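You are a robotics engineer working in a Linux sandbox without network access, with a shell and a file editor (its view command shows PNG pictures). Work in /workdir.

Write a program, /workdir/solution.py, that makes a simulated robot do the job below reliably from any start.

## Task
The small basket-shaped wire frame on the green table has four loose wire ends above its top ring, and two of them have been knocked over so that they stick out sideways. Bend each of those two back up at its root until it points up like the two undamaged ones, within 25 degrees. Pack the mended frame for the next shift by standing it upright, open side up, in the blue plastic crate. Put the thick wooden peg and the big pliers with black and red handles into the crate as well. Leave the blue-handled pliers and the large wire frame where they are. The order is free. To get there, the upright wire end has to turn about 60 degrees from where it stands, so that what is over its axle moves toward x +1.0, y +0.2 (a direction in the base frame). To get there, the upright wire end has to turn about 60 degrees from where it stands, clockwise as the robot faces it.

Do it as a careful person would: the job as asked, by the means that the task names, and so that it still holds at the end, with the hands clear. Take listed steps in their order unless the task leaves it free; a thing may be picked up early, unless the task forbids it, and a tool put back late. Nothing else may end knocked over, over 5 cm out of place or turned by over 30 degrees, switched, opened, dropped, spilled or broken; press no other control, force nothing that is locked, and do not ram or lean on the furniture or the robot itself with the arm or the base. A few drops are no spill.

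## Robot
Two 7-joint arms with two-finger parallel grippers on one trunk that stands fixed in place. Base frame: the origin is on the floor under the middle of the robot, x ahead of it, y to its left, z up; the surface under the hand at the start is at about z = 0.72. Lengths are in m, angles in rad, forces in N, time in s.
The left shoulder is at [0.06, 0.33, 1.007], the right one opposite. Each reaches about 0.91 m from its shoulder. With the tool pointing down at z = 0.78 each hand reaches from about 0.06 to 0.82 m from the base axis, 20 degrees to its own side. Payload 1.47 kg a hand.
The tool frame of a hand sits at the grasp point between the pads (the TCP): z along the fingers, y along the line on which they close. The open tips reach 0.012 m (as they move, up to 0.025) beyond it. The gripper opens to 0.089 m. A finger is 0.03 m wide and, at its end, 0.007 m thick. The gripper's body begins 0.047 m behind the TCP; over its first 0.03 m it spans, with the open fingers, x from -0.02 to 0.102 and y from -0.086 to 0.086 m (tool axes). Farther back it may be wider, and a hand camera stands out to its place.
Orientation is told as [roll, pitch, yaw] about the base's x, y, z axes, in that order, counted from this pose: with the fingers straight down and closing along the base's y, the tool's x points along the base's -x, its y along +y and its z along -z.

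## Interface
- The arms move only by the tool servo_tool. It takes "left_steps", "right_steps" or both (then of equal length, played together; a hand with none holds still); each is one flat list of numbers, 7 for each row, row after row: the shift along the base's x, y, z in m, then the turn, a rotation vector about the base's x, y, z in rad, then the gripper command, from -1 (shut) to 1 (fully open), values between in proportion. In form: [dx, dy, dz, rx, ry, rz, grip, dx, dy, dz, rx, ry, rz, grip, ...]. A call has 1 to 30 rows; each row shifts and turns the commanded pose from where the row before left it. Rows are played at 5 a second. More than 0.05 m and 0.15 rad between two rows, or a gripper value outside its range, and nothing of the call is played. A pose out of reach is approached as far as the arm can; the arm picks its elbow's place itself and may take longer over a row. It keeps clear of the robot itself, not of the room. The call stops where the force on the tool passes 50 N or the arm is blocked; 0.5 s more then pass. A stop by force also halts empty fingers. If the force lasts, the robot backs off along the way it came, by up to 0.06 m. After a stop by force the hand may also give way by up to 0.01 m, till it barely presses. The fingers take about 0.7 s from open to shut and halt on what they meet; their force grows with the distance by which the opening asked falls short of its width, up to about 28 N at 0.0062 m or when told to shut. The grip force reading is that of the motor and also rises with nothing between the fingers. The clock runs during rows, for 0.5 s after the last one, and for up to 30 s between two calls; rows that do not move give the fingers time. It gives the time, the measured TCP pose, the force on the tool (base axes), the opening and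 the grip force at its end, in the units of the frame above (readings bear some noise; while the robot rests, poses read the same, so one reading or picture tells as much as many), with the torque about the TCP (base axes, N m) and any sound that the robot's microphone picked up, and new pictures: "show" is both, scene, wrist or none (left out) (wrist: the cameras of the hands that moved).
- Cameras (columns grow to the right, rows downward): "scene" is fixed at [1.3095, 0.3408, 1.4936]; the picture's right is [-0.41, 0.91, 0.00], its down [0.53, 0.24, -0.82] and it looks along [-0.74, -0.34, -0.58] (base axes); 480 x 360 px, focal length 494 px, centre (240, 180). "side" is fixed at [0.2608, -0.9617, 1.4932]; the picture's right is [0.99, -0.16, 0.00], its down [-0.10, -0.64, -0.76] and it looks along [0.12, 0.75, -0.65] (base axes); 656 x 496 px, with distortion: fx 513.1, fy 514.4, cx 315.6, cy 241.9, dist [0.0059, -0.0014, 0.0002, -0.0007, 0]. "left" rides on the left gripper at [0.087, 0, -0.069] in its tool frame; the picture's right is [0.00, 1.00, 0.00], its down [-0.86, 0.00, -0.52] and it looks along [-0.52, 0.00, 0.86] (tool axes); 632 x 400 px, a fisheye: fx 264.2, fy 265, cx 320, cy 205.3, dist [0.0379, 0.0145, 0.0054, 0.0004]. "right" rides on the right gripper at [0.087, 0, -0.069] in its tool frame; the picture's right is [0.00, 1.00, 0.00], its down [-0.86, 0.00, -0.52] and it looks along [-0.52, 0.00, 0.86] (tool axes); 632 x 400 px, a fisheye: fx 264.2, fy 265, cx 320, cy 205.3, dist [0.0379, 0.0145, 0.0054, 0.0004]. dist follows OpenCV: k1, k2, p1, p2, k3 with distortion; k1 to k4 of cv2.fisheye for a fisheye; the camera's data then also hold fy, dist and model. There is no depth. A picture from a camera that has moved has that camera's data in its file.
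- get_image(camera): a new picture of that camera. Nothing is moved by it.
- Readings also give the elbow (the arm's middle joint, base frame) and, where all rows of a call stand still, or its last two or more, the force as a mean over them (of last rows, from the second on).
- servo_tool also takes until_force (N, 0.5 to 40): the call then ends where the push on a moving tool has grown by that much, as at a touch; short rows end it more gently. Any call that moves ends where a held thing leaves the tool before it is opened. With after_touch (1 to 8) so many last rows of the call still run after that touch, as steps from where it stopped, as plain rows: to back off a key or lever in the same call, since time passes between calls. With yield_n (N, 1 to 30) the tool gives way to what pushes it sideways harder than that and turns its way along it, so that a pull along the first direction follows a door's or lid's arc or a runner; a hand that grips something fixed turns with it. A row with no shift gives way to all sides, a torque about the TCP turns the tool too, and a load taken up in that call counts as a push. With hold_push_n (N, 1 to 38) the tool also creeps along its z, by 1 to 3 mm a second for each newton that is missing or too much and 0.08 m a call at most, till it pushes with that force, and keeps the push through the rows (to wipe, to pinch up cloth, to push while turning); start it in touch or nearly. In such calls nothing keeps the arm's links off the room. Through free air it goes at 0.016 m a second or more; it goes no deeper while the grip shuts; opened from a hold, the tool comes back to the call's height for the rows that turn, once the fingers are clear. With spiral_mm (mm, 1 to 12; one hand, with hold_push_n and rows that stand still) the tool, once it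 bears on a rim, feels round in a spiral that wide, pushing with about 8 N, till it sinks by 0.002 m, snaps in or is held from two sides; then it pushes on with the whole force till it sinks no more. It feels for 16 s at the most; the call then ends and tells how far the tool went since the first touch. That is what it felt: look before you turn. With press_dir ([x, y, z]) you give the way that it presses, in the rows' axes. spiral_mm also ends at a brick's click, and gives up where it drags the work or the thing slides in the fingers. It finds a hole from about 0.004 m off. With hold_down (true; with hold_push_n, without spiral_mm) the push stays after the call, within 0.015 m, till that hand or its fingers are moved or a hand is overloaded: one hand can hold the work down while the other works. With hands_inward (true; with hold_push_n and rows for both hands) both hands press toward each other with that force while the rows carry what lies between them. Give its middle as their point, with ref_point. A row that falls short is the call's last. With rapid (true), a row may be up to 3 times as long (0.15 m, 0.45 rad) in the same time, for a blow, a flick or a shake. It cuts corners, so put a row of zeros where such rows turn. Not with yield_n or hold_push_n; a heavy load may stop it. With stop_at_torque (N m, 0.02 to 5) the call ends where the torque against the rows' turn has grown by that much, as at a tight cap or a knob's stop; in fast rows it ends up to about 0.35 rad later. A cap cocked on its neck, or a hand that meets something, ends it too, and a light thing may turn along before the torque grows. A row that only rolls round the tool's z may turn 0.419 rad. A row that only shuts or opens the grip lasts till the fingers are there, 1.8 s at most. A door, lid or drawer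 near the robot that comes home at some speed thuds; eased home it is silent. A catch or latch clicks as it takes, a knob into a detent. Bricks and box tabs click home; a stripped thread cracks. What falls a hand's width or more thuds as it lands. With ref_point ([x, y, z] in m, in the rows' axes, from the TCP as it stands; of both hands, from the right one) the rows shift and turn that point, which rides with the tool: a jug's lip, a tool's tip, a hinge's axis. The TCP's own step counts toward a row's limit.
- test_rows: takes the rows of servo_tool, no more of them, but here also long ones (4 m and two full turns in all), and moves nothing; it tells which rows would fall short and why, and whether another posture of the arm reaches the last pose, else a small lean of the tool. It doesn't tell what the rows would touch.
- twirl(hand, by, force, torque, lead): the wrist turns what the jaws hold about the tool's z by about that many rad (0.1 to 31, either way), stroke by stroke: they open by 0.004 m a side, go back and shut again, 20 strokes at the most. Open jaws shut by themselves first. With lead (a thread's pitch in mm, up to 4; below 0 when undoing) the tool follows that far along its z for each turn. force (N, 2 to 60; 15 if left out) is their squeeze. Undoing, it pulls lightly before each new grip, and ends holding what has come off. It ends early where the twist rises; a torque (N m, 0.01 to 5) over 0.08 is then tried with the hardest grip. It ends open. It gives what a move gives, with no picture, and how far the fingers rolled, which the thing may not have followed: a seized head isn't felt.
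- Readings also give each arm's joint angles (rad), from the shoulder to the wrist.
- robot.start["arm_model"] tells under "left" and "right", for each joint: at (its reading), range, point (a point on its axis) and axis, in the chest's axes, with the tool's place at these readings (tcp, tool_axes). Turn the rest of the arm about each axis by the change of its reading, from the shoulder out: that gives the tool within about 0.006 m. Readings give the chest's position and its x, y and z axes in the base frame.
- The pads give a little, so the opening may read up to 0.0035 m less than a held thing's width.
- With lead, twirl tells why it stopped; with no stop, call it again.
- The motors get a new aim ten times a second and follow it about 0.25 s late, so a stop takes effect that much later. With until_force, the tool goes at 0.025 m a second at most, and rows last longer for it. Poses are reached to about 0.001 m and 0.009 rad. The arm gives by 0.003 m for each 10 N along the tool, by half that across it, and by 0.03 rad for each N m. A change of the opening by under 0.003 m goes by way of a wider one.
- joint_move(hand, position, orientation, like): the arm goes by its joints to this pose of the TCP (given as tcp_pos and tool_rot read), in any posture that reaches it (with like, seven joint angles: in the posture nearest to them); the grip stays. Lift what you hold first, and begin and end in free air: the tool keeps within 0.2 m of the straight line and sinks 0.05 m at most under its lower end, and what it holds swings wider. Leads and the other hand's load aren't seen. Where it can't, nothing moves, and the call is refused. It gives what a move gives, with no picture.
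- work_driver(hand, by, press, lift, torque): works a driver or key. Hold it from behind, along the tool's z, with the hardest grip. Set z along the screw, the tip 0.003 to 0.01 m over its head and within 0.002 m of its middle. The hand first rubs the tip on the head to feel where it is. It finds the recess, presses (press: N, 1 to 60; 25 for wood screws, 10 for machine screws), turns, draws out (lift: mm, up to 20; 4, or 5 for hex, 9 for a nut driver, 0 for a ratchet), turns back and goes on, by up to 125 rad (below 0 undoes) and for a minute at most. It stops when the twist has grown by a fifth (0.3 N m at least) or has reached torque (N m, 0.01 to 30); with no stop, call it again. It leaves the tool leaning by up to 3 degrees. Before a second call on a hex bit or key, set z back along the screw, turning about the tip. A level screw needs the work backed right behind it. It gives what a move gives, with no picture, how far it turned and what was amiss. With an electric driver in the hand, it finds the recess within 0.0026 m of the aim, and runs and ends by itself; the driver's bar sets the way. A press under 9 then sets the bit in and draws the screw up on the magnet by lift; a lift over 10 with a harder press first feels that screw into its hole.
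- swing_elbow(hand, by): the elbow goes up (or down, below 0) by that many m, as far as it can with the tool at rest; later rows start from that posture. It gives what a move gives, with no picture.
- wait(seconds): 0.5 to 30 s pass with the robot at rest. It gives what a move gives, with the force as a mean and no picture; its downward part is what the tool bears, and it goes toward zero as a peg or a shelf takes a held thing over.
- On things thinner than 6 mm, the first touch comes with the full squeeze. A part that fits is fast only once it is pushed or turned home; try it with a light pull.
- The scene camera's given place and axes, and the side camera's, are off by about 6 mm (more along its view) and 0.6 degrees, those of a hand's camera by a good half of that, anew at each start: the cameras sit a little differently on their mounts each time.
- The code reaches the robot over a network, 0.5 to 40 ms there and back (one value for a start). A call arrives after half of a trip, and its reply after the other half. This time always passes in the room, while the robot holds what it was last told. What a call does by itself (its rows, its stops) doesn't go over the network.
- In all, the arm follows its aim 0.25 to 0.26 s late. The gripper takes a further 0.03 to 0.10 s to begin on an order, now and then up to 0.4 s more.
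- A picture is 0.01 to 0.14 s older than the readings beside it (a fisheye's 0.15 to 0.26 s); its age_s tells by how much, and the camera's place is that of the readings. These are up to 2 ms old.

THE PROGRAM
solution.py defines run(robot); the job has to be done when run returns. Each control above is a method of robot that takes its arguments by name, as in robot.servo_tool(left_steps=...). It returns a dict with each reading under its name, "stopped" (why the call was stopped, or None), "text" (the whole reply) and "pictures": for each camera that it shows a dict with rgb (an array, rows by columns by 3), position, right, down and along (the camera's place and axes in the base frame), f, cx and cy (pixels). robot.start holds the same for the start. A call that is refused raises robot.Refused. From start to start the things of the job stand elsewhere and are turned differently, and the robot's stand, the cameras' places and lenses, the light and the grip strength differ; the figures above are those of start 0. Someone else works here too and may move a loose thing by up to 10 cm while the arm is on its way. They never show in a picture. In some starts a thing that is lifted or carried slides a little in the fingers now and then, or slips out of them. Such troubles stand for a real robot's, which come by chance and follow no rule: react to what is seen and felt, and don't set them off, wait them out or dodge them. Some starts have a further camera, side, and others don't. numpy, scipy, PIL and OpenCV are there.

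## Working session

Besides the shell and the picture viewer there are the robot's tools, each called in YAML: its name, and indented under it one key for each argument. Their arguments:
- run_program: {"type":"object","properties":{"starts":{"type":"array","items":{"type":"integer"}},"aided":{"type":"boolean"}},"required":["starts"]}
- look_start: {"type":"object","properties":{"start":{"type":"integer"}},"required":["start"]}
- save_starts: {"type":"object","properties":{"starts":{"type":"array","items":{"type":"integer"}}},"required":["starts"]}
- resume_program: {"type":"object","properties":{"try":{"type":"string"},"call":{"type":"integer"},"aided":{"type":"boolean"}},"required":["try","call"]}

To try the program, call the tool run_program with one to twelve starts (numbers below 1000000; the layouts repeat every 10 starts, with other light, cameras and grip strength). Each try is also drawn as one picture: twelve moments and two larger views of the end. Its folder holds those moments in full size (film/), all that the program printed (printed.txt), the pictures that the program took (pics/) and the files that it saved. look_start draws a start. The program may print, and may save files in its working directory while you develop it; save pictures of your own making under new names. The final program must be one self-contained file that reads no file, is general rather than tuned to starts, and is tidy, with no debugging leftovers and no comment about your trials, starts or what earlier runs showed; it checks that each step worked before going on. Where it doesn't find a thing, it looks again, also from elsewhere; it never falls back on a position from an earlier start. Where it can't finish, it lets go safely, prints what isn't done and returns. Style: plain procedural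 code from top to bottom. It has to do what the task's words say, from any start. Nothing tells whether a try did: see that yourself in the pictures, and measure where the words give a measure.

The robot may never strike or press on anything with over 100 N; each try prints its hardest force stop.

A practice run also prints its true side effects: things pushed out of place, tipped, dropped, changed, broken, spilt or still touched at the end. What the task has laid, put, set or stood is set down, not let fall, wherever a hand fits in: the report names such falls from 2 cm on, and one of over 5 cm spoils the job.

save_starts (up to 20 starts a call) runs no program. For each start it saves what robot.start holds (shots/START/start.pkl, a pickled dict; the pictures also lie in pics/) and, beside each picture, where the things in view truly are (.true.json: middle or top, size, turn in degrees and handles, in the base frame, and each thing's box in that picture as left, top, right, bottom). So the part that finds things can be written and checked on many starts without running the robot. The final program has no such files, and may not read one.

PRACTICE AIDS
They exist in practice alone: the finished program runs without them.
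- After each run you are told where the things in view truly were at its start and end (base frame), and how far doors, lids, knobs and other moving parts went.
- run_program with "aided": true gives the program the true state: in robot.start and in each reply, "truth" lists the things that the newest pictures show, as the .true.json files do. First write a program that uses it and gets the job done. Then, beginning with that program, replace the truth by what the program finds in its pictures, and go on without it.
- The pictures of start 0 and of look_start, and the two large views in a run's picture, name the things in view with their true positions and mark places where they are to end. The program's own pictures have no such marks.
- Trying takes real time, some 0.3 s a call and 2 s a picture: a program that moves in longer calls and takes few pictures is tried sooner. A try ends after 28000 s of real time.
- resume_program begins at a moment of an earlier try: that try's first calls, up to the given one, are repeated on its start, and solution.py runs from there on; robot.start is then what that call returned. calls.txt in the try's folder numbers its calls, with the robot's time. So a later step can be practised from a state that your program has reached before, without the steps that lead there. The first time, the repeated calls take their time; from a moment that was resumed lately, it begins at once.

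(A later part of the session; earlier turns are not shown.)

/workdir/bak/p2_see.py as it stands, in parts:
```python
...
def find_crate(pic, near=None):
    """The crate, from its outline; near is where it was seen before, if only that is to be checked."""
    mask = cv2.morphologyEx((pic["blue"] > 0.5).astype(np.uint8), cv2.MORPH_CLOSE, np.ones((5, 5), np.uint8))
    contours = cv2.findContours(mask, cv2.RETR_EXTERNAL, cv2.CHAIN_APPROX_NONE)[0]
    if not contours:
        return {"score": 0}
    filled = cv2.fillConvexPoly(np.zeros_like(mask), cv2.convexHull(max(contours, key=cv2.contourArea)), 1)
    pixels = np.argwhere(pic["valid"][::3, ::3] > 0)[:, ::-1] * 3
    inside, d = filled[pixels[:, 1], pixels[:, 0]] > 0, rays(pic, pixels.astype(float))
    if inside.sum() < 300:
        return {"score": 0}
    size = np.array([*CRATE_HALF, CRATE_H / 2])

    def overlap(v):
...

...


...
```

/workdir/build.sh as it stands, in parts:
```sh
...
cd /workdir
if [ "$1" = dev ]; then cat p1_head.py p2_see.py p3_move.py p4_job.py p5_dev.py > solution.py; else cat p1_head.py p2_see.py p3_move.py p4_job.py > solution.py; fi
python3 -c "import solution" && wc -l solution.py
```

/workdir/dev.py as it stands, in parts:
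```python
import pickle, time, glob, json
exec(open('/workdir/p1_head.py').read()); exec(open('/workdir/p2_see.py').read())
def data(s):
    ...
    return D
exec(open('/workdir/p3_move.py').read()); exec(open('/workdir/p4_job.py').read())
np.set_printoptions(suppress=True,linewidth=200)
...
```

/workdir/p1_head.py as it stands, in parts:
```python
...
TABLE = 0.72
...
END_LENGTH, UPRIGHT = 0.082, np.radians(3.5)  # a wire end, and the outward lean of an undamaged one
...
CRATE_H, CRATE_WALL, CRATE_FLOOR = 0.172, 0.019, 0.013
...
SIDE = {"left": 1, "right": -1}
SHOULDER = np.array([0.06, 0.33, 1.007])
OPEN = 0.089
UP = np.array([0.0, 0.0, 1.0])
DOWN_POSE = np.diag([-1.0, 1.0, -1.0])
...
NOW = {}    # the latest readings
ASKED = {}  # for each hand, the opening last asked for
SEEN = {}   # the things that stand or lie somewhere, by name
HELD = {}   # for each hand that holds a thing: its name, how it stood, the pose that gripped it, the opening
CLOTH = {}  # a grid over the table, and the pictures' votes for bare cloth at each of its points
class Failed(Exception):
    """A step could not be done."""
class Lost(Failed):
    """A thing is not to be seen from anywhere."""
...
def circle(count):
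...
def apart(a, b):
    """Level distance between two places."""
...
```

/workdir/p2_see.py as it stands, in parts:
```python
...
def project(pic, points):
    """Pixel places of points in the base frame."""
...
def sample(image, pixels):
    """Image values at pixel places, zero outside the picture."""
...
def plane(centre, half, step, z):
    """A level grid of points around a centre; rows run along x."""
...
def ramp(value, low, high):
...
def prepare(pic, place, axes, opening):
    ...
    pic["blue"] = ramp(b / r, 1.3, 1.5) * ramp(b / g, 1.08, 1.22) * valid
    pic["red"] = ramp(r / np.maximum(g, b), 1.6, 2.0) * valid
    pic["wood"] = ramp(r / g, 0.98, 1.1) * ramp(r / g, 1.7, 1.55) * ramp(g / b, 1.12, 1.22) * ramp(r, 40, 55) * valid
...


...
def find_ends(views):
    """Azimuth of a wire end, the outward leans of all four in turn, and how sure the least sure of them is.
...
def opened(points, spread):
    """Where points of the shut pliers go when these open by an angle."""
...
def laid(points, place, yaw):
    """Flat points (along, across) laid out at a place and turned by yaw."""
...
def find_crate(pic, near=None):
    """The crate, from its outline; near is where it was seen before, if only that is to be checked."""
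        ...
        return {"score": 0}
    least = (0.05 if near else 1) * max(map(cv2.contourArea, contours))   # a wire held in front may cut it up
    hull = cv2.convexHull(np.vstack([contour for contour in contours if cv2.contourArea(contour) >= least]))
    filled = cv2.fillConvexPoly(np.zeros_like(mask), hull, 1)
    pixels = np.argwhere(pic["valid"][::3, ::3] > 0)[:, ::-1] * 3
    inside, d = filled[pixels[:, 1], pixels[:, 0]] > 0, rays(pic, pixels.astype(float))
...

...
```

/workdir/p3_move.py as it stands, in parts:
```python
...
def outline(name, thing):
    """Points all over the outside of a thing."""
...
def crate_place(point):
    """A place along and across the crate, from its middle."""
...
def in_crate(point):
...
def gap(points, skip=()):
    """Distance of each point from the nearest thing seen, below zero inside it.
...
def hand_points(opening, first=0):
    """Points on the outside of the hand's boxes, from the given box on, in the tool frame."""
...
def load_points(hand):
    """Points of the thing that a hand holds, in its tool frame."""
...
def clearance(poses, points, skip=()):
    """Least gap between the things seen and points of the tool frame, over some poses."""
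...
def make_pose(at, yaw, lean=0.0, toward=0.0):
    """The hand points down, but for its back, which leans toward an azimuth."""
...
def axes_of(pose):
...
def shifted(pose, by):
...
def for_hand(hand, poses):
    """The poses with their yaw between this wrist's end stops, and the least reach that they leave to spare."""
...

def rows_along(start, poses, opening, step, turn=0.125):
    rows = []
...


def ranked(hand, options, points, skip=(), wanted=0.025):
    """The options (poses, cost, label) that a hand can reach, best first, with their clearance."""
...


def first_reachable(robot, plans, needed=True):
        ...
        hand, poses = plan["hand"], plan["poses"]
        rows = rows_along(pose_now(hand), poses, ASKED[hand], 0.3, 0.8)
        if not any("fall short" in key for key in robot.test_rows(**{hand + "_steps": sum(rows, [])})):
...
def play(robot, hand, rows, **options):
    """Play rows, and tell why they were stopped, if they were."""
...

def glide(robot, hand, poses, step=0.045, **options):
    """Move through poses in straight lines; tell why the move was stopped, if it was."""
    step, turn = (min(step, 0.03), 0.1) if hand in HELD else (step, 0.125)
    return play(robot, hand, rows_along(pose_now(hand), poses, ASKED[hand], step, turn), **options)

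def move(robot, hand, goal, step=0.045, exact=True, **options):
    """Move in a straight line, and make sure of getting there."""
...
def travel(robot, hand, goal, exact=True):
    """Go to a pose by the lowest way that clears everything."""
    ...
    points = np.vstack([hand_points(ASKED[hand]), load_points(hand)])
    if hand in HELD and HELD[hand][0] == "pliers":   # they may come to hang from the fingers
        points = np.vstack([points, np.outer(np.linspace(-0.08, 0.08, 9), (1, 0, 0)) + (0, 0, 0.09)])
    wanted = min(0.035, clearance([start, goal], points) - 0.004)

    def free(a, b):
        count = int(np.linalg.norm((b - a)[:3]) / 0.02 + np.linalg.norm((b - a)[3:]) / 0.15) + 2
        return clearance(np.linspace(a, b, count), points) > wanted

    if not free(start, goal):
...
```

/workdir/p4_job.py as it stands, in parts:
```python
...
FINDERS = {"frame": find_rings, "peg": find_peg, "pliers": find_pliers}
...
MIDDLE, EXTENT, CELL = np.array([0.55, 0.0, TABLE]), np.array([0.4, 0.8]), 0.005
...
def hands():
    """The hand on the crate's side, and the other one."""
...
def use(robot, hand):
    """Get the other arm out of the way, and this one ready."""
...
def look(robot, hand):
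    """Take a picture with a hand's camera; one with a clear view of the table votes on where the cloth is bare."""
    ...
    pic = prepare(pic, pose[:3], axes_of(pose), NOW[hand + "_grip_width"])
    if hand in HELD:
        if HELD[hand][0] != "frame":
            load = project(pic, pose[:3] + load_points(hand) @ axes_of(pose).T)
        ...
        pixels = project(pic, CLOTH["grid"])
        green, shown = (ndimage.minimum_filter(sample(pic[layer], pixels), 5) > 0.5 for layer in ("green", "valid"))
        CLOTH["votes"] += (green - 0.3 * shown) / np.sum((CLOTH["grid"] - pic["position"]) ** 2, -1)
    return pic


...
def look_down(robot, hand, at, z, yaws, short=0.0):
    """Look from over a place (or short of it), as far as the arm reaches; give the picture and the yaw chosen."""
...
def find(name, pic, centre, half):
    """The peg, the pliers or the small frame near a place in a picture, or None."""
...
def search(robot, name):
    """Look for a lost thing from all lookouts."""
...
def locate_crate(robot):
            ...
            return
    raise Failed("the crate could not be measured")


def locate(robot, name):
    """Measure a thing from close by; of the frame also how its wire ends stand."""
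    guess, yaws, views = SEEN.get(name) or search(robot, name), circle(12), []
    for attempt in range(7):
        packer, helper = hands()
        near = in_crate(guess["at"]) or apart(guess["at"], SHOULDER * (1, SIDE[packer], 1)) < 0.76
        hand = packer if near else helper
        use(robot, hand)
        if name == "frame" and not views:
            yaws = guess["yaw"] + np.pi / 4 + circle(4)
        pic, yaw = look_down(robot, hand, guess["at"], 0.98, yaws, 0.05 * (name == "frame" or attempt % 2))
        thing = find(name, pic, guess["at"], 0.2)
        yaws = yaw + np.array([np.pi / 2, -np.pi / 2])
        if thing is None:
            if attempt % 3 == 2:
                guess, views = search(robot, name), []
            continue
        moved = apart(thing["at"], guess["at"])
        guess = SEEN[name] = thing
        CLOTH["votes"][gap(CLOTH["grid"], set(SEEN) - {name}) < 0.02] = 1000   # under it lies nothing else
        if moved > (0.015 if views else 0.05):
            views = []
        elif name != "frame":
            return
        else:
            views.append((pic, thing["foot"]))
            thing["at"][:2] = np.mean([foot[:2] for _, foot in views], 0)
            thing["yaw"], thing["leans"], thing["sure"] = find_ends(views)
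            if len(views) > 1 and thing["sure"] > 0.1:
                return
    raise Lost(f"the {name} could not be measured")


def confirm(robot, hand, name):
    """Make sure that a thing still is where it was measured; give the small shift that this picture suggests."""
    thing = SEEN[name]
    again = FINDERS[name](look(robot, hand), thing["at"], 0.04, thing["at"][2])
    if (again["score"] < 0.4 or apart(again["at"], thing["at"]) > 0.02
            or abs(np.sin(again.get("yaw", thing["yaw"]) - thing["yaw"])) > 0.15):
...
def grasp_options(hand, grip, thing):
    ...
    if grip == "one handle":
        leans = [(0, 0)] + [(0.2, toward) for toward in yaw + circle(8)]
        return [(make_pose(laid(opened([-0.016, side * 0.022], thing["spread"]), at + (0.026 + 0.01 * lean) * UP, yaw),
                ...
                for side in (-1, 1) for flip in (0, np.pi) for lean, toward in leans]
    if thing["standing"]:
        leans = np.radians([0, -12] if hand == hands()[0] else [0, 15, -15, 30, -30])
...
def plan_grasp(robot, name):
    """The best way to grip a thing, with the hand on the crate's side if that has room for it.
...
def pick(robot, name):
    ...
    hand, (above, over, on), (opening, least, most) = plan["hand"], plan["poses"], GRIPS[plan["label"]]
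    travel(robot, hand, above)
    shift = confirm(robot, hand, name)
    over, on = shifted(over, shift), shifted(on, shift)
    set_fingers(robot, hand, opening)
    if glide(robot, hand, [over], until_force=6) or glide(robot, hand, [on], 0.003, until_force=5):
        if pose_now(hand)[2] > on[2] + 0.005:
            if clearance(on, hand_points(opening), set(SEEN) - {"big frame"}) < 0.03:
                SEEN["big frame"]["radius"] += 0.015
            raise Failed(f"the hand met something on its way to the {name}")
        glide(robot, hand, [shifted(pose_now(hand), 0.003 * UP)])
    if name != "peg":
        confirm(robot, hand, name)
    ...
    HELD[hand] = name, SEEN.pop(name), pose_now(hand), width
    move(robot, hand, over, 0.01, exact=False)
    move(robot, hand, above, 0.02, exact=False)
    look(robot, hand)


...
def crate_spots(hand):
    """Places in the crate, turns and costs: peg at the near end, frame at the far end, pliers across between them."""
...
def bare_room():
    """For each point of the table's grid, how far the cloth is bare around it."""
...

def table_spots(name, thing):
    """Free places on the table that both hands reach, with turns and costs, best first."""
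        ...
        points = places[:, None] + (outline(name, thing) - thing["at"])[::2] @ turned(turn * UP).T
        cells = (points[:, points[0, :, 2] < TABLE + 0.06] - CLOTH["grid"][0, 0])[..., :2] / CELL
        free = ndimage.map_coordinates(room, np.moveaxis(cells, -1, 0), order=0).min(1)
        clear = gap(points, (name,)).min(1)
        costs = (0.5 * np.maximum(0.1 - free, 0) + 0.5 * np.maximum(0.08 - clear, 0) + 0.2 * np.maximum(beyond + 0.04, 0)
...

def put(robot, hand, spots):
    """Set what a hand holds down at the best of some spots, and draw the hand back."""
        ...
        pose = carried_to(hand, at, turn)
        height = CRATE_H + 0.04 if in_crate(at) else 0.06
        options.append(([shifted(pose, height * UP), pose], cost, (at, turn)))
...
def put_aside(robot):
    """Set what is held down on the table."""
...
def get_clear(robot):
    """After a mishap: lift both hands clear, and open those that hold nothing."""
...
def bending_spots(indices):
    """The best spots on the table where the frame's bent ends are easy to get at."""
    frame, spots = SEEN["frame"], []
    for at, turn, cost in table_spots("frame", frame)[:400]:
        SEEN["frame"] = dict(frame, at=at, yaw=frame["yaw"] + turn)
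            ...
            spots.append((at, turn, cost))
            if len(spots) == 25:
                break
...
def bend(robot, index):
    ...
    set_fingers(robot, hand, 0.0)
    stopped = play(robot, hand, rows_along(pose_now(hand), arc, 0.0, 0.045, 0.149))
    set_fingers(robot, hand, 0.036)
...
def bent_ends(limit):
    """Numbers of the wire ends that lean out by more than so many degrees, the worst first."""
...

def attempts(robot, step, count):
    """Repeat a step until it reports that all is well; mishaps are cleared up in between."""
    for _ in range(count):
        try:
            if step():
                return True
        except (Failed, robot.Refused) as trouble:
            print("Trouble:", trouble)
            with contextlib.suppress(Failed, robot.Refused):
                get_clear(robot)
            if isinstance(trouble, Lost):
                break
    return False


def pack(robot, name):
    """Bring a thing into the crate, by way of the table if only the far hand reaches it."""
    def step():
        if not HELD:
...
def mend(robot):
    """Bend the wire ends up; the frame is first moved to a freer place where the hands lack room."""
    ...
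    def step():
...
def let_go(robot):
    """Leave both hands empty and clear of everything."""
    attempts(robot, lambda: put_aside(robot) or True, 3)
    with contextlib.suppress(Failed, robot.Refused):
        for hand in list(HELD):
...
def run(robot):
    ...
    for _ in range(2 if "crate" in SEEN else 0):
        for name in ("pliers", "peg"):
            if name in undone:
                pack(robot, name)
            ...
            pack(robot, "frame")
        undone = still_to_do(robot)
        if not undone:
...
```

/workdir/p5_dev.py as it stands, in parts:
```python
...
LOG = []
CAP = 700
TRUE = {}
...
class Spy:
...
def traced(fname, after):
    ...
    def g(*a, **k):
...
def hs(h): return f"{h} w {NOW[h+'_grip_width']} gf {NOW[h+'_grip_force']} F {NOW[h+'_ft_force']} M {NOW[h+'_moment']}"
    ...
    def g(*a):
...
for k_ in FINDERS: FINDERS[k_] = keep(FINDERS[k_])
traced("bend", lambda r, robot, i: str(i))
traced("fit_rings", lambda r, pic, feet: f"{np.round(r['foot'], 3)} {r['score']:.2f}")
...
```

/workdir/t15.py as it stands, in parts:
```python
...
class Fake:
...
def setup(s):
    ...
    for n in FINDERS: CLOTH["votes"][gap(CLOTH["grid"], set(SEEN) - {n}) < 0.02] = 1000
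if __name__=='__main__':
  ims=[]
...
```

```bash
cd /workdir
python3 - <<'E'
def sub(f,a,b,c=1):
    s=open(f).read(); assert s.count(a)>=1,(f,a); open(f,'w').write(s.replace(a,b) if c==0 else s.replace(a,b,c))
def between(f,a,b,new):
    s=open(f).read(); i=s.index(a); j=s.index(b,i); open(f,'w').write(s[:i]+new+s[j:])
sub('p2_see.py','''    least = (0.05 if near else 1) * max(map(cv2.contourArea, contours))   # a wire held in front may cut it up
    hull = cv2.convexHull(np.vstack([contour for contour in contours if cv2.contourArea(contour) >= least]))
    filled = cv2.fillConvexPoly(np.zeros_like(mask), hull, 1)
''','''    filled = cv2.fillConvexPoly(np.zeros_like(mask), cv2.convexHull(max(contours, key=cv2.contourArea)), 1)
''')
sub('p2_see.py','ramp(r / np.maximum(g, b), 1.6, 2.0)','ramp(r / np.maximum(g, b), 1.4, 1.8)')
between('p4_job.py','    if hand in HELD:\n        if HELD[hand][0] != "frame":','    return pic\n','''    if hand in HELD and HELD[hand][0] == "frame":   # its wires would cut up the crate's outline
        pic["blue"] = cv2.morphologyEx(pic["blue"], cv2.MORPH_CLOSE, np.ones((21, 21), np.uint8))
    elif hand in HELD:
        load = project(pic, pose[:3] + load_points(hand) @ axes_of(pose).T)
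        cv2.fillConvexPoly(pic["valid"], cv2.convexHull(load.astype(np.int32)), 0)
    elif pose[2] > 0.96 and not in_crate(pose[:3]):
        pixels = project(pic, CLOTH["grid"])
        bare, shown = (ndimage.minimum_filter(sample(layer, pixels), 5) > 0.5
                       for layer in (pic["green"] * (ndimage.maximum_filter(pic["ridge"], 3) < 0.06), pic["valid"]))
        CLOTH["votes"] += (bare - 0.3 * shown) / np.sum((CLOTH["grid"] - pic["position"]) ** 2, -1)
''')
between('p4_job.py','def locate(robot, name):','def confirm','''def locate(robot, name):
    """Measure a thing from close by; of the frame also how its wire ends stand, from two to four sides."""
    guess, tried, views, misses = SEEN.get(name) or search(robot, name), [], [], 0
    for _ in range(10):
        packer, helper = hands()
        near = in_crate(guess["at"]) or apart(guess["at"], SHOULDER * (1, SIDE[packer], 1)) < 0.76
        hand = packer if near else helper
        use(robot, hand)
        yaws = guess["yaw"] + np.pi / 4 + circle(4) if name == "frame" else circle(12)
        yaws = [yaw for yaw in yaws if all(np.cos(yaw - old) < 0.6 for old in tried)] or yaws
        pic, yaw = look_down(robot, hand, guess["at"], 0.98, yaws, 0.05 * (name == "frame" or misses > 0))
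        tried.append(yaw)
        thing = find(name, pic, guess["at"], 0.2)
        if thing is None:
            misses += 1
            if misses == 6:
                break
            if misses == 3:
                guess, tried, views = search(robot, name), [], []
            continue
        moved = apart(thing["at"], guess["at"])
        guess = SEEN[name] = thing
        CLOTH["votes"][gap(CLOTH["grid"], set(SEEN) - {name}) < 0.035] = 1000   # nothing else lies there
        if moved > (0.02 if views else 0.05):
            tried, views = [], []
        elif name != "frame":
            return
        else:
            views.append((pic, thing["foot"]))
            thing["at"][:2] = np.mean([foot[:2] for _, foot in views], 0)
            thing["yaw"], thing["leans"], thing["sure"] = find_ends(views)
            if len(views) == 4 or (len(views) > 1 and thing["sure"] > 0.1):
                return
    raise Lost(f"the {name} could not be measured")


''')
sub('p4_job.py','''again["score"] < 0.4 or''','''again["score"] < (0.15 if name == "pliers" else 0.4) or''')
between('p4_job.py','''        leans = [(0, 0)] + [(0.2''','''    if thing["standing"]:''','''        return [(make_pose(laid(opened([-0.016, side * 0.022], thing["spread"]), at + 0.026 * UP, yaw),
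                           yaw - side * (0.12 + thing["spread"] / 2) + flip), 0.001 * flip)
                for side in (-1, 1) for flip in (0, np.pi)]
''')
sub('p4_job.py','''        glide(robot, hand, [shifted(pose_now(hand), 0.003 * UP)])
''','''        glide(robot, hand, [shifted(pose_now(hand), 0.002 * UP)])
''')
sub('p4_job.py','''    move(robot, hand, over, 0.01, exact=False)
    move(robot, hand, above, 0.02, exact=False)
    look(robot, hand)
''','''    move(robot, hand, shifted(on, LIFT * UP), 0.01, exact=False)
''')
sub('p4_job.py','height = CRATE_H + 0.04 if in_crate(at) else 0.06','height = CRATE_H + (0.07 if name == "pliers" else 0.035) if in_crate(at) else LIFT')
sub('p1_head.py','UP = np.array','LIFT = 0.04  # how high a thing is carried over the table\nUP = np.array')
sub('p4_job.py','''    travel(robot, hand, above)
    pic = look(robot, hand)
    crate = SEEN["crate"]
    if in_crate(at) and find_crate(pic, crate)["score"] < 0.92:
        locate_crate(robot)
        if apart(crate["at"], SEEN["crate"]["at"]) > 0.018 or abs(crate["yaw"] - SEEN["crate"]["yaw"]) > 0.08:
            raise Failed("the crate is no longer where it was")
        travel(robot, hand, above)
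    move(robot, hand, shifted(down, 0.042 * UP), 0.02, exact=False, until_force=5)
''','''    carry(robot, hand, above)
    if in_crate(at):
        confirm_crate(robot, hand)
        move(robot, hand, shifted(down, LIFT * UP), 0.02, exact=False, until_force=5)
''')
sub('p4_job.py','''def put(robot, hand, spots):''','''def carry(robot, hand, goal):
    """Take what a hand holds to a pose, low and over bare cloth for as much of the way as can be."""
    start, load = pose_now(hand), load_points(hand)
    room = np.minimum(bare_room(), gap(CLOTH["grid"] + 0.02 * UP))
    ways = []
    for at in [start[:3], *plane((start + goal) / 2, np.abs(goal - start)[:2] / 2 + 0.1, 0.04, 0).reshape(-1, 3)]:
        for first, second in ((start, start), (start, goal), (goal, goal)):
            way = [np.array([*at[:2], start[2], *first[3:]]), np.array([*at[:2], goal[2], *second[3:]]), goal]
            poses = poses_along(start, way)
            risk = poses[:, 2] - min(start[2], goal[2]) + 0.05
            risk += 3 * np.maximum(0.08 - on_cloth(room, poses[:, :3] + axes_of(poses) @ load.mean(0)), 0)
            ways.append((risk.sum(), way, poses))
    points = np.vstack([hand_points(HELD[hand][3]), load])
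    wanted = min(0.025, clearance([start, goal], points) - 0.004)
    for _, way, poses in sorted(ways, key=lambda way: way[0])[:500]:
        if for_hand(hand, poses)[1] > 0 and all(clearance(poses[i::4], points) > wanted for i in (0, 2, 1, 3)):
            glide(robot, hand, way)
            break
    travel(robot, hand, goal)


def confirm_crate(robot, hand):
    """Make sure, from above it, that the crate still stands where it was measured."""
    crate, pose = SEEN["crate"], pose_now(hand)
    if find_crate(look(robot, hand), crate)["score"] < 0.9:
        with contextlib.suppress(Lost):
            locate_crate(robot)
        if apart(crate["at"], SEEN["crate"]["at"]) > 0.018 or abs(crate["yaw"] - SEEN["crate"]["yaw"]) > 0.08:
            raise Failed("the crate is no longer where it was")
        travel(robot, hand, pose)


def put(robot, hand, spots):''')
sub('p4_job.py','raise Failed("the crate could not be measured")','raise Lost("the crate could not be measured")')
sub('p4_job.py','''def table_spots(''','''def on_cloth(values, points):
    """The values of the table's grid under some points."""
    return ndimage.map_coordinates(values, np.moveaxis((points - CLOTH["grid"][0, 0])[..., :2] / CELL, -1, 0), order=0)


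def table_spots(''')
sub('p4_job.py','''        cells = (points[:, points[0, :, 2] < TABLE + 0.06] - CLOTH["grid"][0, 0])[..., :2] / CELL
        free = ndimage.map_coordinates(room, np.moveaxis(cells, -1, 0), order=0).min(1)
''','''        free = on_cloth(room, points[:, points[0, :, 2] < TABLE + 0.06]).min(1)
''')
sub('p4_job.py','''    frame, spots = SEEN["frame"], []
    for at, turn, cost in table_spots("frame", frame)[:400]:''','''    frame, spots = SEEN["frame"], []
    for at, turn, cost in table_spots("frame", frame)[:1500]:''')
sub('p4_job.py','if len(spots) == 25:','if len(spots) == 12:')
between('p3_move.py','def rows_along','def ranked','''def poses_along(start, goals, step=0.045, turn=0.125):
    """Poses from the start through the goals in straight lines, at most so far apart."""
    poses = [start]
    for goal in goals:
        change = goal - poses[-1]
        count = int(np.ceil(max(np.linalg.norm(change[:3]) / step, np.linalg.norm(change[3:]) / turn)))
        poses += list(np.linspace(poses[-1], goal, count + 1)[1:])
    return np.array(poses)


def rows_along(hand, goals, step, turn):
    """The rows that take a hand through the goals."""
    poses = poses_along(pose_now(hand), goals, step, turn)
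    axes = axes_of(poses)
    turns = Rotation.from_matrix(axes[1:] @ np.swapaxes(axes[:-1], 1, 2)).as_rotvec()
    grip = np.full(len(turns), 2 * ASKED[hand] / OPEN - 1)
    return np.column_stack([np.diff(poses[:, :3], axis=0), turns, grip]).tolist()


''')
sub('p3_move.py','rows_along(pose_now(hand), poses, ASKED[hand], 0.3, 0.8)','rows_along(hand, poses, 0.3, 0.8)')
sub('p3_move.py','''def glide(robot, hand, poses, step=0.045, **options):''','''def glide(robot, hand, poses, step=0.045, turn=0.125, **options):''')
sub('p3_move.py','''    step, turn = (min(step, 0.03), 0.1) if hand in HELD else (step, 0.125)
    return play(robot, hand, rows_along(pose_now(hand), poses, ASKED[hand], step, turn), **options)''','''    return play(robot, hand, rows_along(hand, poses, step, turn), **options)''')
sub('p4_job.py','play(robot, hand, rows_along(pose_now(hand), arc, 0.0, 0.045, 0.149))','glide(robot, hand, arc, turn=0.149)')
between('p3_move.py','''    if hand in HELD and HELD[hand][0] == "pliers":''','    wanted = min(0.035','')
sub('p3_move.py','''    def free(a, b):
        count = int(np.linalg.norm((b - a)[:3]) / 0.02 + np.linalg.norm((b - a)[3:]) / 0.15) + 2
        return clearance(np.linspace(a, b, count), points) > wanted
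''','''    def free(a, b):
        return clearance(poses_along(a, [b], 0.02), points) > wanted
''')
between('p4_job.py','def attempts(','def pack(','''def attempts(robot, step, count):
    """Repeat a step until it reports that all is well; mishaps are cleared up in between."""
    troubles = []
    for _ in range(count):
        try:
            if step():
                return True
        except (Failed, robot.Refused) as trouble:
            print("Trouble:", trouble)
            troubles.append(str(trouble))
            with contextlib.suppress(Failed, robot.Refused):
                get_clear(robot)
            if isinstance(trouble, Lost) or troubles.count(str(trouble)) > 3:
                break
    return False


''')
between('p4_job.py','''        for name in ("pliers", "peg"):
            if name in undone''','''        undone = still''','''        if "pliers" in undone:
            pack(robot, "pliers")
        if "wire ends" in undone:
            mend(robot)
        if "wire ends" in undone or "frame" in undone:
            pack(robot, "frame")
        if "peg" in undone:
            pack(robot, "peg")
        attempts(robot, lambda: put_aside(robot) or True, 3)
''')
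sub('p4_job.py','''    attempts(robot, lambda: put_aside(robot) or True, 3)
    with contextlib''','''    with contextlib''')
sub('p5_dev.py','CAP = 700','CAP = 650')
sub('p5_dev.py','''traced("bend",''','''traced("carry", lambda r, robot, h, g: hs(h))
traced("bend",''')
E
python3 - <<'E'
s=open('/workdir/t15.py').read()
s=s.replace('''        green, shown = (ndimage.minimum_filter(sample(pic[layer], pixels), 5) > 0.5 for layer in ("green", "valid"))''','''        green, shown = (ndimage.minimum_filter(sample(layer, pixels), 5) > 0.5 for layer in (pic["green"] * (ndimage.maximum_filter(pic["ridge"], 3) < 0.06), pic["valid"]))''').replace('< 0.02] = 1000','< 0.035] = 1000')
s=s[:s.index("if __name__")]+'''
def goto(hand,p):
    NOW[hand+'_tcp_pos']=list(p[:3]); POSE[hand]=np.array(p)
POSE={}
def pose_now(h): return POSE[h].copy()
WAY=[]
def glide(robot,hand,poses,*a,**k):
    WAY.append((hand,poses_along(pose_now(hand),poses,0.02))); goto(hand,poses[-1])
def set_fingers(robot,h,o): ASKED[h]=o
def confirm_crate(*a): pass
def fake_pick(n):
    pl=plan_grasp(Fake(),n); h=pl['hand']; on=pl['poses'][-1]
    HELD[h]=n,SEEN.pop(n),on,{'ring':.004,'peg':.04,'both handles':.061,'one handle':.018}[pl['label']]; goto(h,shifted(on,LIFT*UP)); ASKED[h]=0
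    return h,f" | {n[:3]} {h[0]} {pl['label'][:3]} {pl['room']:.3f}"
_fr=first_reachable
def first_reachable(robot,plans,needed=True):
    LASTP[0]=_fr(robot,plans,needed); return LASTP[0]
LASTP=[None]
def fake_put(h,spots,draw):
    n=HELD[h][0]; WAY.clear(); t=time.time(); g=glide
    def gl(robot,hand,poses,*a,**k):
        g(robot,hand,poses); return 'touch' if k.get('until_force')==3 else None
    globals()['glide']=gl
    put(Fake(),h,spots); globals()['glide']=g
    pts=np.vstack([w for _,w in WAY[:-3]]); z0=pts[0,2]
    for q in pts: draw([q[:3]],(0,200,0) if q[2]<z0+.02 else (255,0,255))
    draw(outline(n,SEEN[n]),(0,0,255) if n!='frame' else (0,255,255))
    at=SEEN[n]['at']; r=f" > {'C'+str(np.round(crate_place(at),2)) if in_crate(at) else np.round(at[:2],2)} r{LASTP[0]['room']:.3f} zmax {pts[:,2].max()-z0+LIFT:.2f} turn {abs(pts[-1,3]-pts[0,3]):.1f} {time.time()-t:.0f}s"
    return r
if __name__=='__main__':
  ims=[]
  for s in map(int,sys.argv[1:]):
    setup(20+s); POSE.update(left=make_pose((.3,.56,1.12),1.4),right=make_pose((.3,-.56,1.12),-1.4))
    im=np.repeat((np.minimum(bare_room()/0.01,1)*160).astype(np.uint8)[...,None],3,-1); im=cv2.resize(im,None,fx=2,fy=2,interpolation=0)
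    def draw(pts,c):
        for q in pts: cv2.circle(im,tuple(np.round((q-CLOTH['grid'][0,0])[[1,0]]/CELL*2).astype(int)),1,c,-1)
    for n in FINDERS: draw(outline(n,SEEN[n]),(255,255,255))
    msg=f'L{s%10}'
    try:
      for n in ('pliers','mend','frame','peg'):
        if n=='mend':
            b=bent_ends(10); t=time.time(); sp=bending_spots(b); msg+=f"\\n   spots {len(sp)} {time.time()-t:.0f}s"
            h,m=fake_pick('frame'); msg+=m+fake_put(h,sp,draw); SEEN['frame']['leans']=np.full(4,UPRIGHT); msg+='\\n  '; continue
        while not in_crate(SEEN[n]['at']):
            h,m=fake_pick(n); msg+=m+fake_put(h,crate_spots(h) if h=='left' else table_spots(*HELD[h][:2])[:400],draw)
    except Failed as e: msg+=f' FAILED {e}'
    print(msg); ims.append(im[::-1,::-1][:260,90:540])
  while len(ims)%3: ims.append(ims[0]*0)
  cv2.imwrite('v/m.png',np.vstack([np.hstack(ims[i:i+3]) for i in range(0,len(ims),3)]))
'''
open('/workdir/t15.py','w').write(s)
E
rm v/m.png; python3 t15.py 0 1 2 3 4 5 6 7 8 9
```

```text
L0 | pli r one 0.008 > [ 0.49 -0.22] r0.036 zmax 0.04 turn 2.1 0s | pli l bot 0.050 > C[-0.06  0.01] r0.020 zmax 0.25 turn 0.9 0s
   spots 12 1s | fra l rin 0.012 > [ 0.57 -0.18] r0.022 zmax 0.04 turn 0.7 0s
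   | fra l rin 0.009 > C[ 0.07 -0.  ] r0.025 zmax 0.22 turn 0.1 0s | peg l peg 0.162 > C[-0.13  0.  ] r0.009 zmax 0.22 turn 1.6 1s
L1 | pli r bot 0.015 > [ 0.49 -0.18] r0.062 zmax 0.04 turn 2.8 1s | pli l bot 0.062 > C[-0.06 -0.01] r0.020 zmax 0.25 turn 0.4 0s
   spots 12 1s | fra l rin 0.012 > [ 0.53 -0.12] r0.083 zmax 0.04 turn 0.7 0s
   | fra l rin 0.009 > C[0.07 0.  ] r0.025 zmax 0.22 turn 0.3 0s | peg r peg 0.032 > [ 0.59 -0.06] r0.123 zmax 0.04 turn 0.0 0s | peg l peg 0.103 > C[-0.13 -0.  ] r0.009 zmax 0.22 turn 1.6 1s
L2 | pli l bot 0.059 > C[-0.06 -0.  ] r0.025 zmax 0.25 turn 0.1 0s
   spots 12 1s | fra l rin 0.012 > [ 0.45 -0.18] r0.073 zmax 0.04 turn 1.0 0s
   | fra l rin 0.009 > C[ 0.07 -0.  ] r0.025 zmax 0.22 turn 0.0 0s | peg l peg 0.070 > C[-0.13 -0.  ] r0.021 zmax 0.22 turn 3.5 1s
L3 | pli r one 0.032 > [ 0.41 -0.22] r0.055 zmax 0.04 turn 0.7 0s | pli l bot 0.049 > C[-0.06 -0.01] r0.020 zmax 0.25 turn 0.2 0s
   spots 12 2s | fra l rin 0.014 > [ 0.51 -0.02] r0.074 zmax 0.04 turn 2.1 0s
   | fra l rin 0.009 > C[ 0.07 -0.  ] r0.025 zmax 0.22 turn 3.1 0s | peg r peg 0.021 > [ 0.49 -0.16] r0.097 zmax 0.04 turn 0.0 0s | peg l peg 0.053 > C[-0.13  0.  ] r0.009 zmax 0.22 turn 1.6 1s
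L4 | pli r bot 0.027 > [ 0.39 -0.22] r0.034 zmax 0.04 turn 0.3 0s | pli l bot 0.034 > C[-0.06 -0.01] r0.020 zmax 0.25 turn 0.3 0s
   spots 12 2s | fra l rin 0.012 > [ 0.51 -0.02] r0.073 zmax 0.04 turn 2.1 0s
   | fra l rin 0.009 > C[0.07 0.  ] r0.025 zmax 0.22 turn 3.1 0s | peg l peg 0.035 > C[-0.13 -0.  ] r0.021 zmax 0.22 turn 3.1 1s
L5 | pli r one 0.024 > [ 0.49 -0.06] r0.027 zmax 0.24 turn 0.3 1s | pli l one 0.027 > C[-0.06 -0.01] r0.014 zmax 0.25 turn 0.3 0s
   spots 12 4s | fra l rin 0.014 > [ 0.59 -0.12] r0.044 zmax 0.04 turn 1.0 0s
   | fra l rin 0.009 > C[ 0.07 -0.  ] r0.025 zmax 0.22 turn 0.3 0s | peg l peg 0.120 > C[-0.13  0.  ] r0.009 zmax 0.22 turn 1.4 1s
L6 | pli l bot 0.030 > C[-0.06 -0.01] r0.020 zmax 0.25 turn 0.0 0s
   spots 12 1s | fra l rin 0.012 > [ 0.41 -0.16] r0.039 zmax 0.04 turn 0.3 0s
   | fra l rin 0.009 > C[ 0.07 -0.  ] r0.025 zmax 0.22 turn 0.7 1s | peg l peg 0.059 > C[-0.13  0.  ] r0.009 zmax 0.22 turn 1.6 1s
L7 | pli r one 0.027 > [ 0.43 -0.24] r0.062 zmax 0.04 turn 0.3 0s | pli l bot 0.057 > C[-0.06 -0.01] r0.020 zmax 0.25 turn 0.2 0s
   spots 12 1s | fra l rin 0.012 > [ 0.47 -0.18] r0.061 zmax 0.04 turn 0.3 0s
   | fra l rin 0.009 > C[ 0.07 -0.  ] r0.025 zmax 0.22 turn 0.6 0s | peg r peg 0.055 > [ 0.55 -0.1 ] r0.146 zmax 0.04 turn 0.0 0s | peg l peg 0.108 > C[-0.13  0.  ] r0.009 zmax 0.22 turn 1.6 1s
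L8 | pli r bot 0.031 > [ 0.41 -0.22] r0.052 zmax 0.04 turn 0.0 0s | pli l bot 0.050 > C[-0.06 -0.01] r0.020 zmax 0.25 turn 0.6 0s
   spots 12 1s | fra l rin 0.012 > [ 0.49 -0.1 ] r0.038 zmax 0.04 turn 0.3 0s
   | fra l rin 0.009 > C[ 0.07 -0.  ] r0.025 zmax 0.22 turn 1.8 0s | peg l peg 0.152 > C[-0.13  0.  ] r0.009 zmax 0.22 turn 1.6 1s
L9 | pli r one 0.027 > [ 0.43 -0.22] r0.059 zmax 0.04 turn 2.8 0s | pli l bot 0.070 > C[-0.06 -0.01] r0.020 zmax 0.25 turn 0.3 0s
   spots 12 1s | fra l rin 0.012 > [ 0.51 -0.16] r0.042 zmax 0.04 turn 0.3 0s
   | fra l rin 0.009 > C[ 0.07 -0.  ] r0.025 zmax 0.22 turn 0.7 0s | peg r peg 0.025 > [ 0.51 -0.14] r0.154 zmax 0.04 turn 0.0 0s | peg l peg 0.083 > C[-0.13 -0.  ] r0.009 zmax 0.22 turn 1.6 1s
```

```bash
cd /workdir && ls && cat build.sh && wc -l p*.py && cat p1_head.py
```

```text
bak
build.sh
cam.py
dev.py
hp.py
jl.py
lg.sh
lib0.py
mont.py
p1_head.py
p2_see.py
p3_move.py
p4_job.py
p5_dev.py
pics
runs
shots
solution.py
sp.py
start0
sum.py
t1.py
t10.py
t11.py
t12.py
t13.py
t14.py
t15.py
t2.py
t3.py
t4.py
t5.py
t6.py
t7.py
t8.py
t9.py
v
x1.py
#!/bin/bash
# build.sh dev  -> with logging wrapper; build.sh -> final
cd /workdir
if [ "$1" = dev ]; then cat p1_head.py p2_see.py p3_move.py p4_job.py p5_dev.py > solution.py; else cat p1_head.py p2_see.py p3_move.py p4_job.py > solution.py; fi
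python3 -c "import solution" && wc -l solution.py
   71 p1_head.py
  344 p2_see.py
  268 p3_move.py
  537 p4_job.py
   82 p5_dev.py
 1302 total
"""Mend the small wire frame and pack it into the crate with the peg and the big pliers."""
import contextlib
import itertools

import cv2
import numpy as np
from scipy import ndimage, optimize
from scipy.spatial.transform import Rotation

# Sizes of the things (m, rad).
TABLE = 0.72
RINGS = ((0.0853, 0.0993), (0.0794, 0.0496), (0.0668, 0.0006))  # radius and height, top ring first
RING_R, RING_H = RINGS[0]
END_LENGTH, UPRIGHT = 0.082, np.radians(3.5)  # a wire end, and the outward lean of an undamaged one
GIVE = np.radians(9)  # how far the fingers swing before a wire end follows
PIVOT = 0.052  # from the middle of the pliers to their joint
PEG_R, PEG_H = 0.02, 0.12
CRATE_HALF = np.array([0.2, 0.15])
CRATE_H, CRATE_WALL, CRATE_FLOOR = 0.172, 0.019, 0.013
BIG_R, BIG_H = 0.19, 0.30

# The robot.
SIDE = {"left": 1, "right": -1}
SHOULDER = np.array([0.06, 0.33, 1.007])
OPEN = 0.089
LIFT = 0.04  # how high a thing is carried over the table
UP = np.array([0.0, 0.0, 1.0])
DOWN_POSE = np.diag([-1.0, 1.0, -1.0])

# For each grip, the opening on the way to it, and the least and greatest opening once it holds.
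GRIPS = {"ring": (0.04, 0.001, 0.012), "peg": (0.075, 0.033, 0.046),
         "both handles": (0.08, 0.052, 0.07), "one handle": (0.036, 0.011, 0.024)}

# What is known while the job runs.
NOW = {}    # the latest readings
ASKED = {}  # for each hand, the opening last asked for
SEEN = {}   # the things that stand or lie somewhere, by name
HELD = {}   # for each hand that holds a thing: its name, how it stood, the pose that gripped it, the opening
CLOTH = {}  # a grid over the table, and the pictures' votes for bare cloth at each of its points


class Failed(Exception):
    """A step could not be done."""


class Lost(Failed):
    """A thing is not to be seen from anywhere."""


def heading(angle):
    angle = np.asarray(angle, float)
    return np.stack([np.cos(angle), np.sin(angle), np.zeros_like(angle)], -1)


def wrap(angle):
    return (angle + np.pi) % (2 * np.pi) - np.pi


def turned(vector):
    return Rotation.from_rotvec(vector).as_matrix()


def circle(count):
    return np.linspace(0, 2 * np.pi, count, endpoint=False)


def apart(a, b):
    """Level distance between two places."""
    return np.hypot(a[0] - b[0], a[1] - b[1])
```

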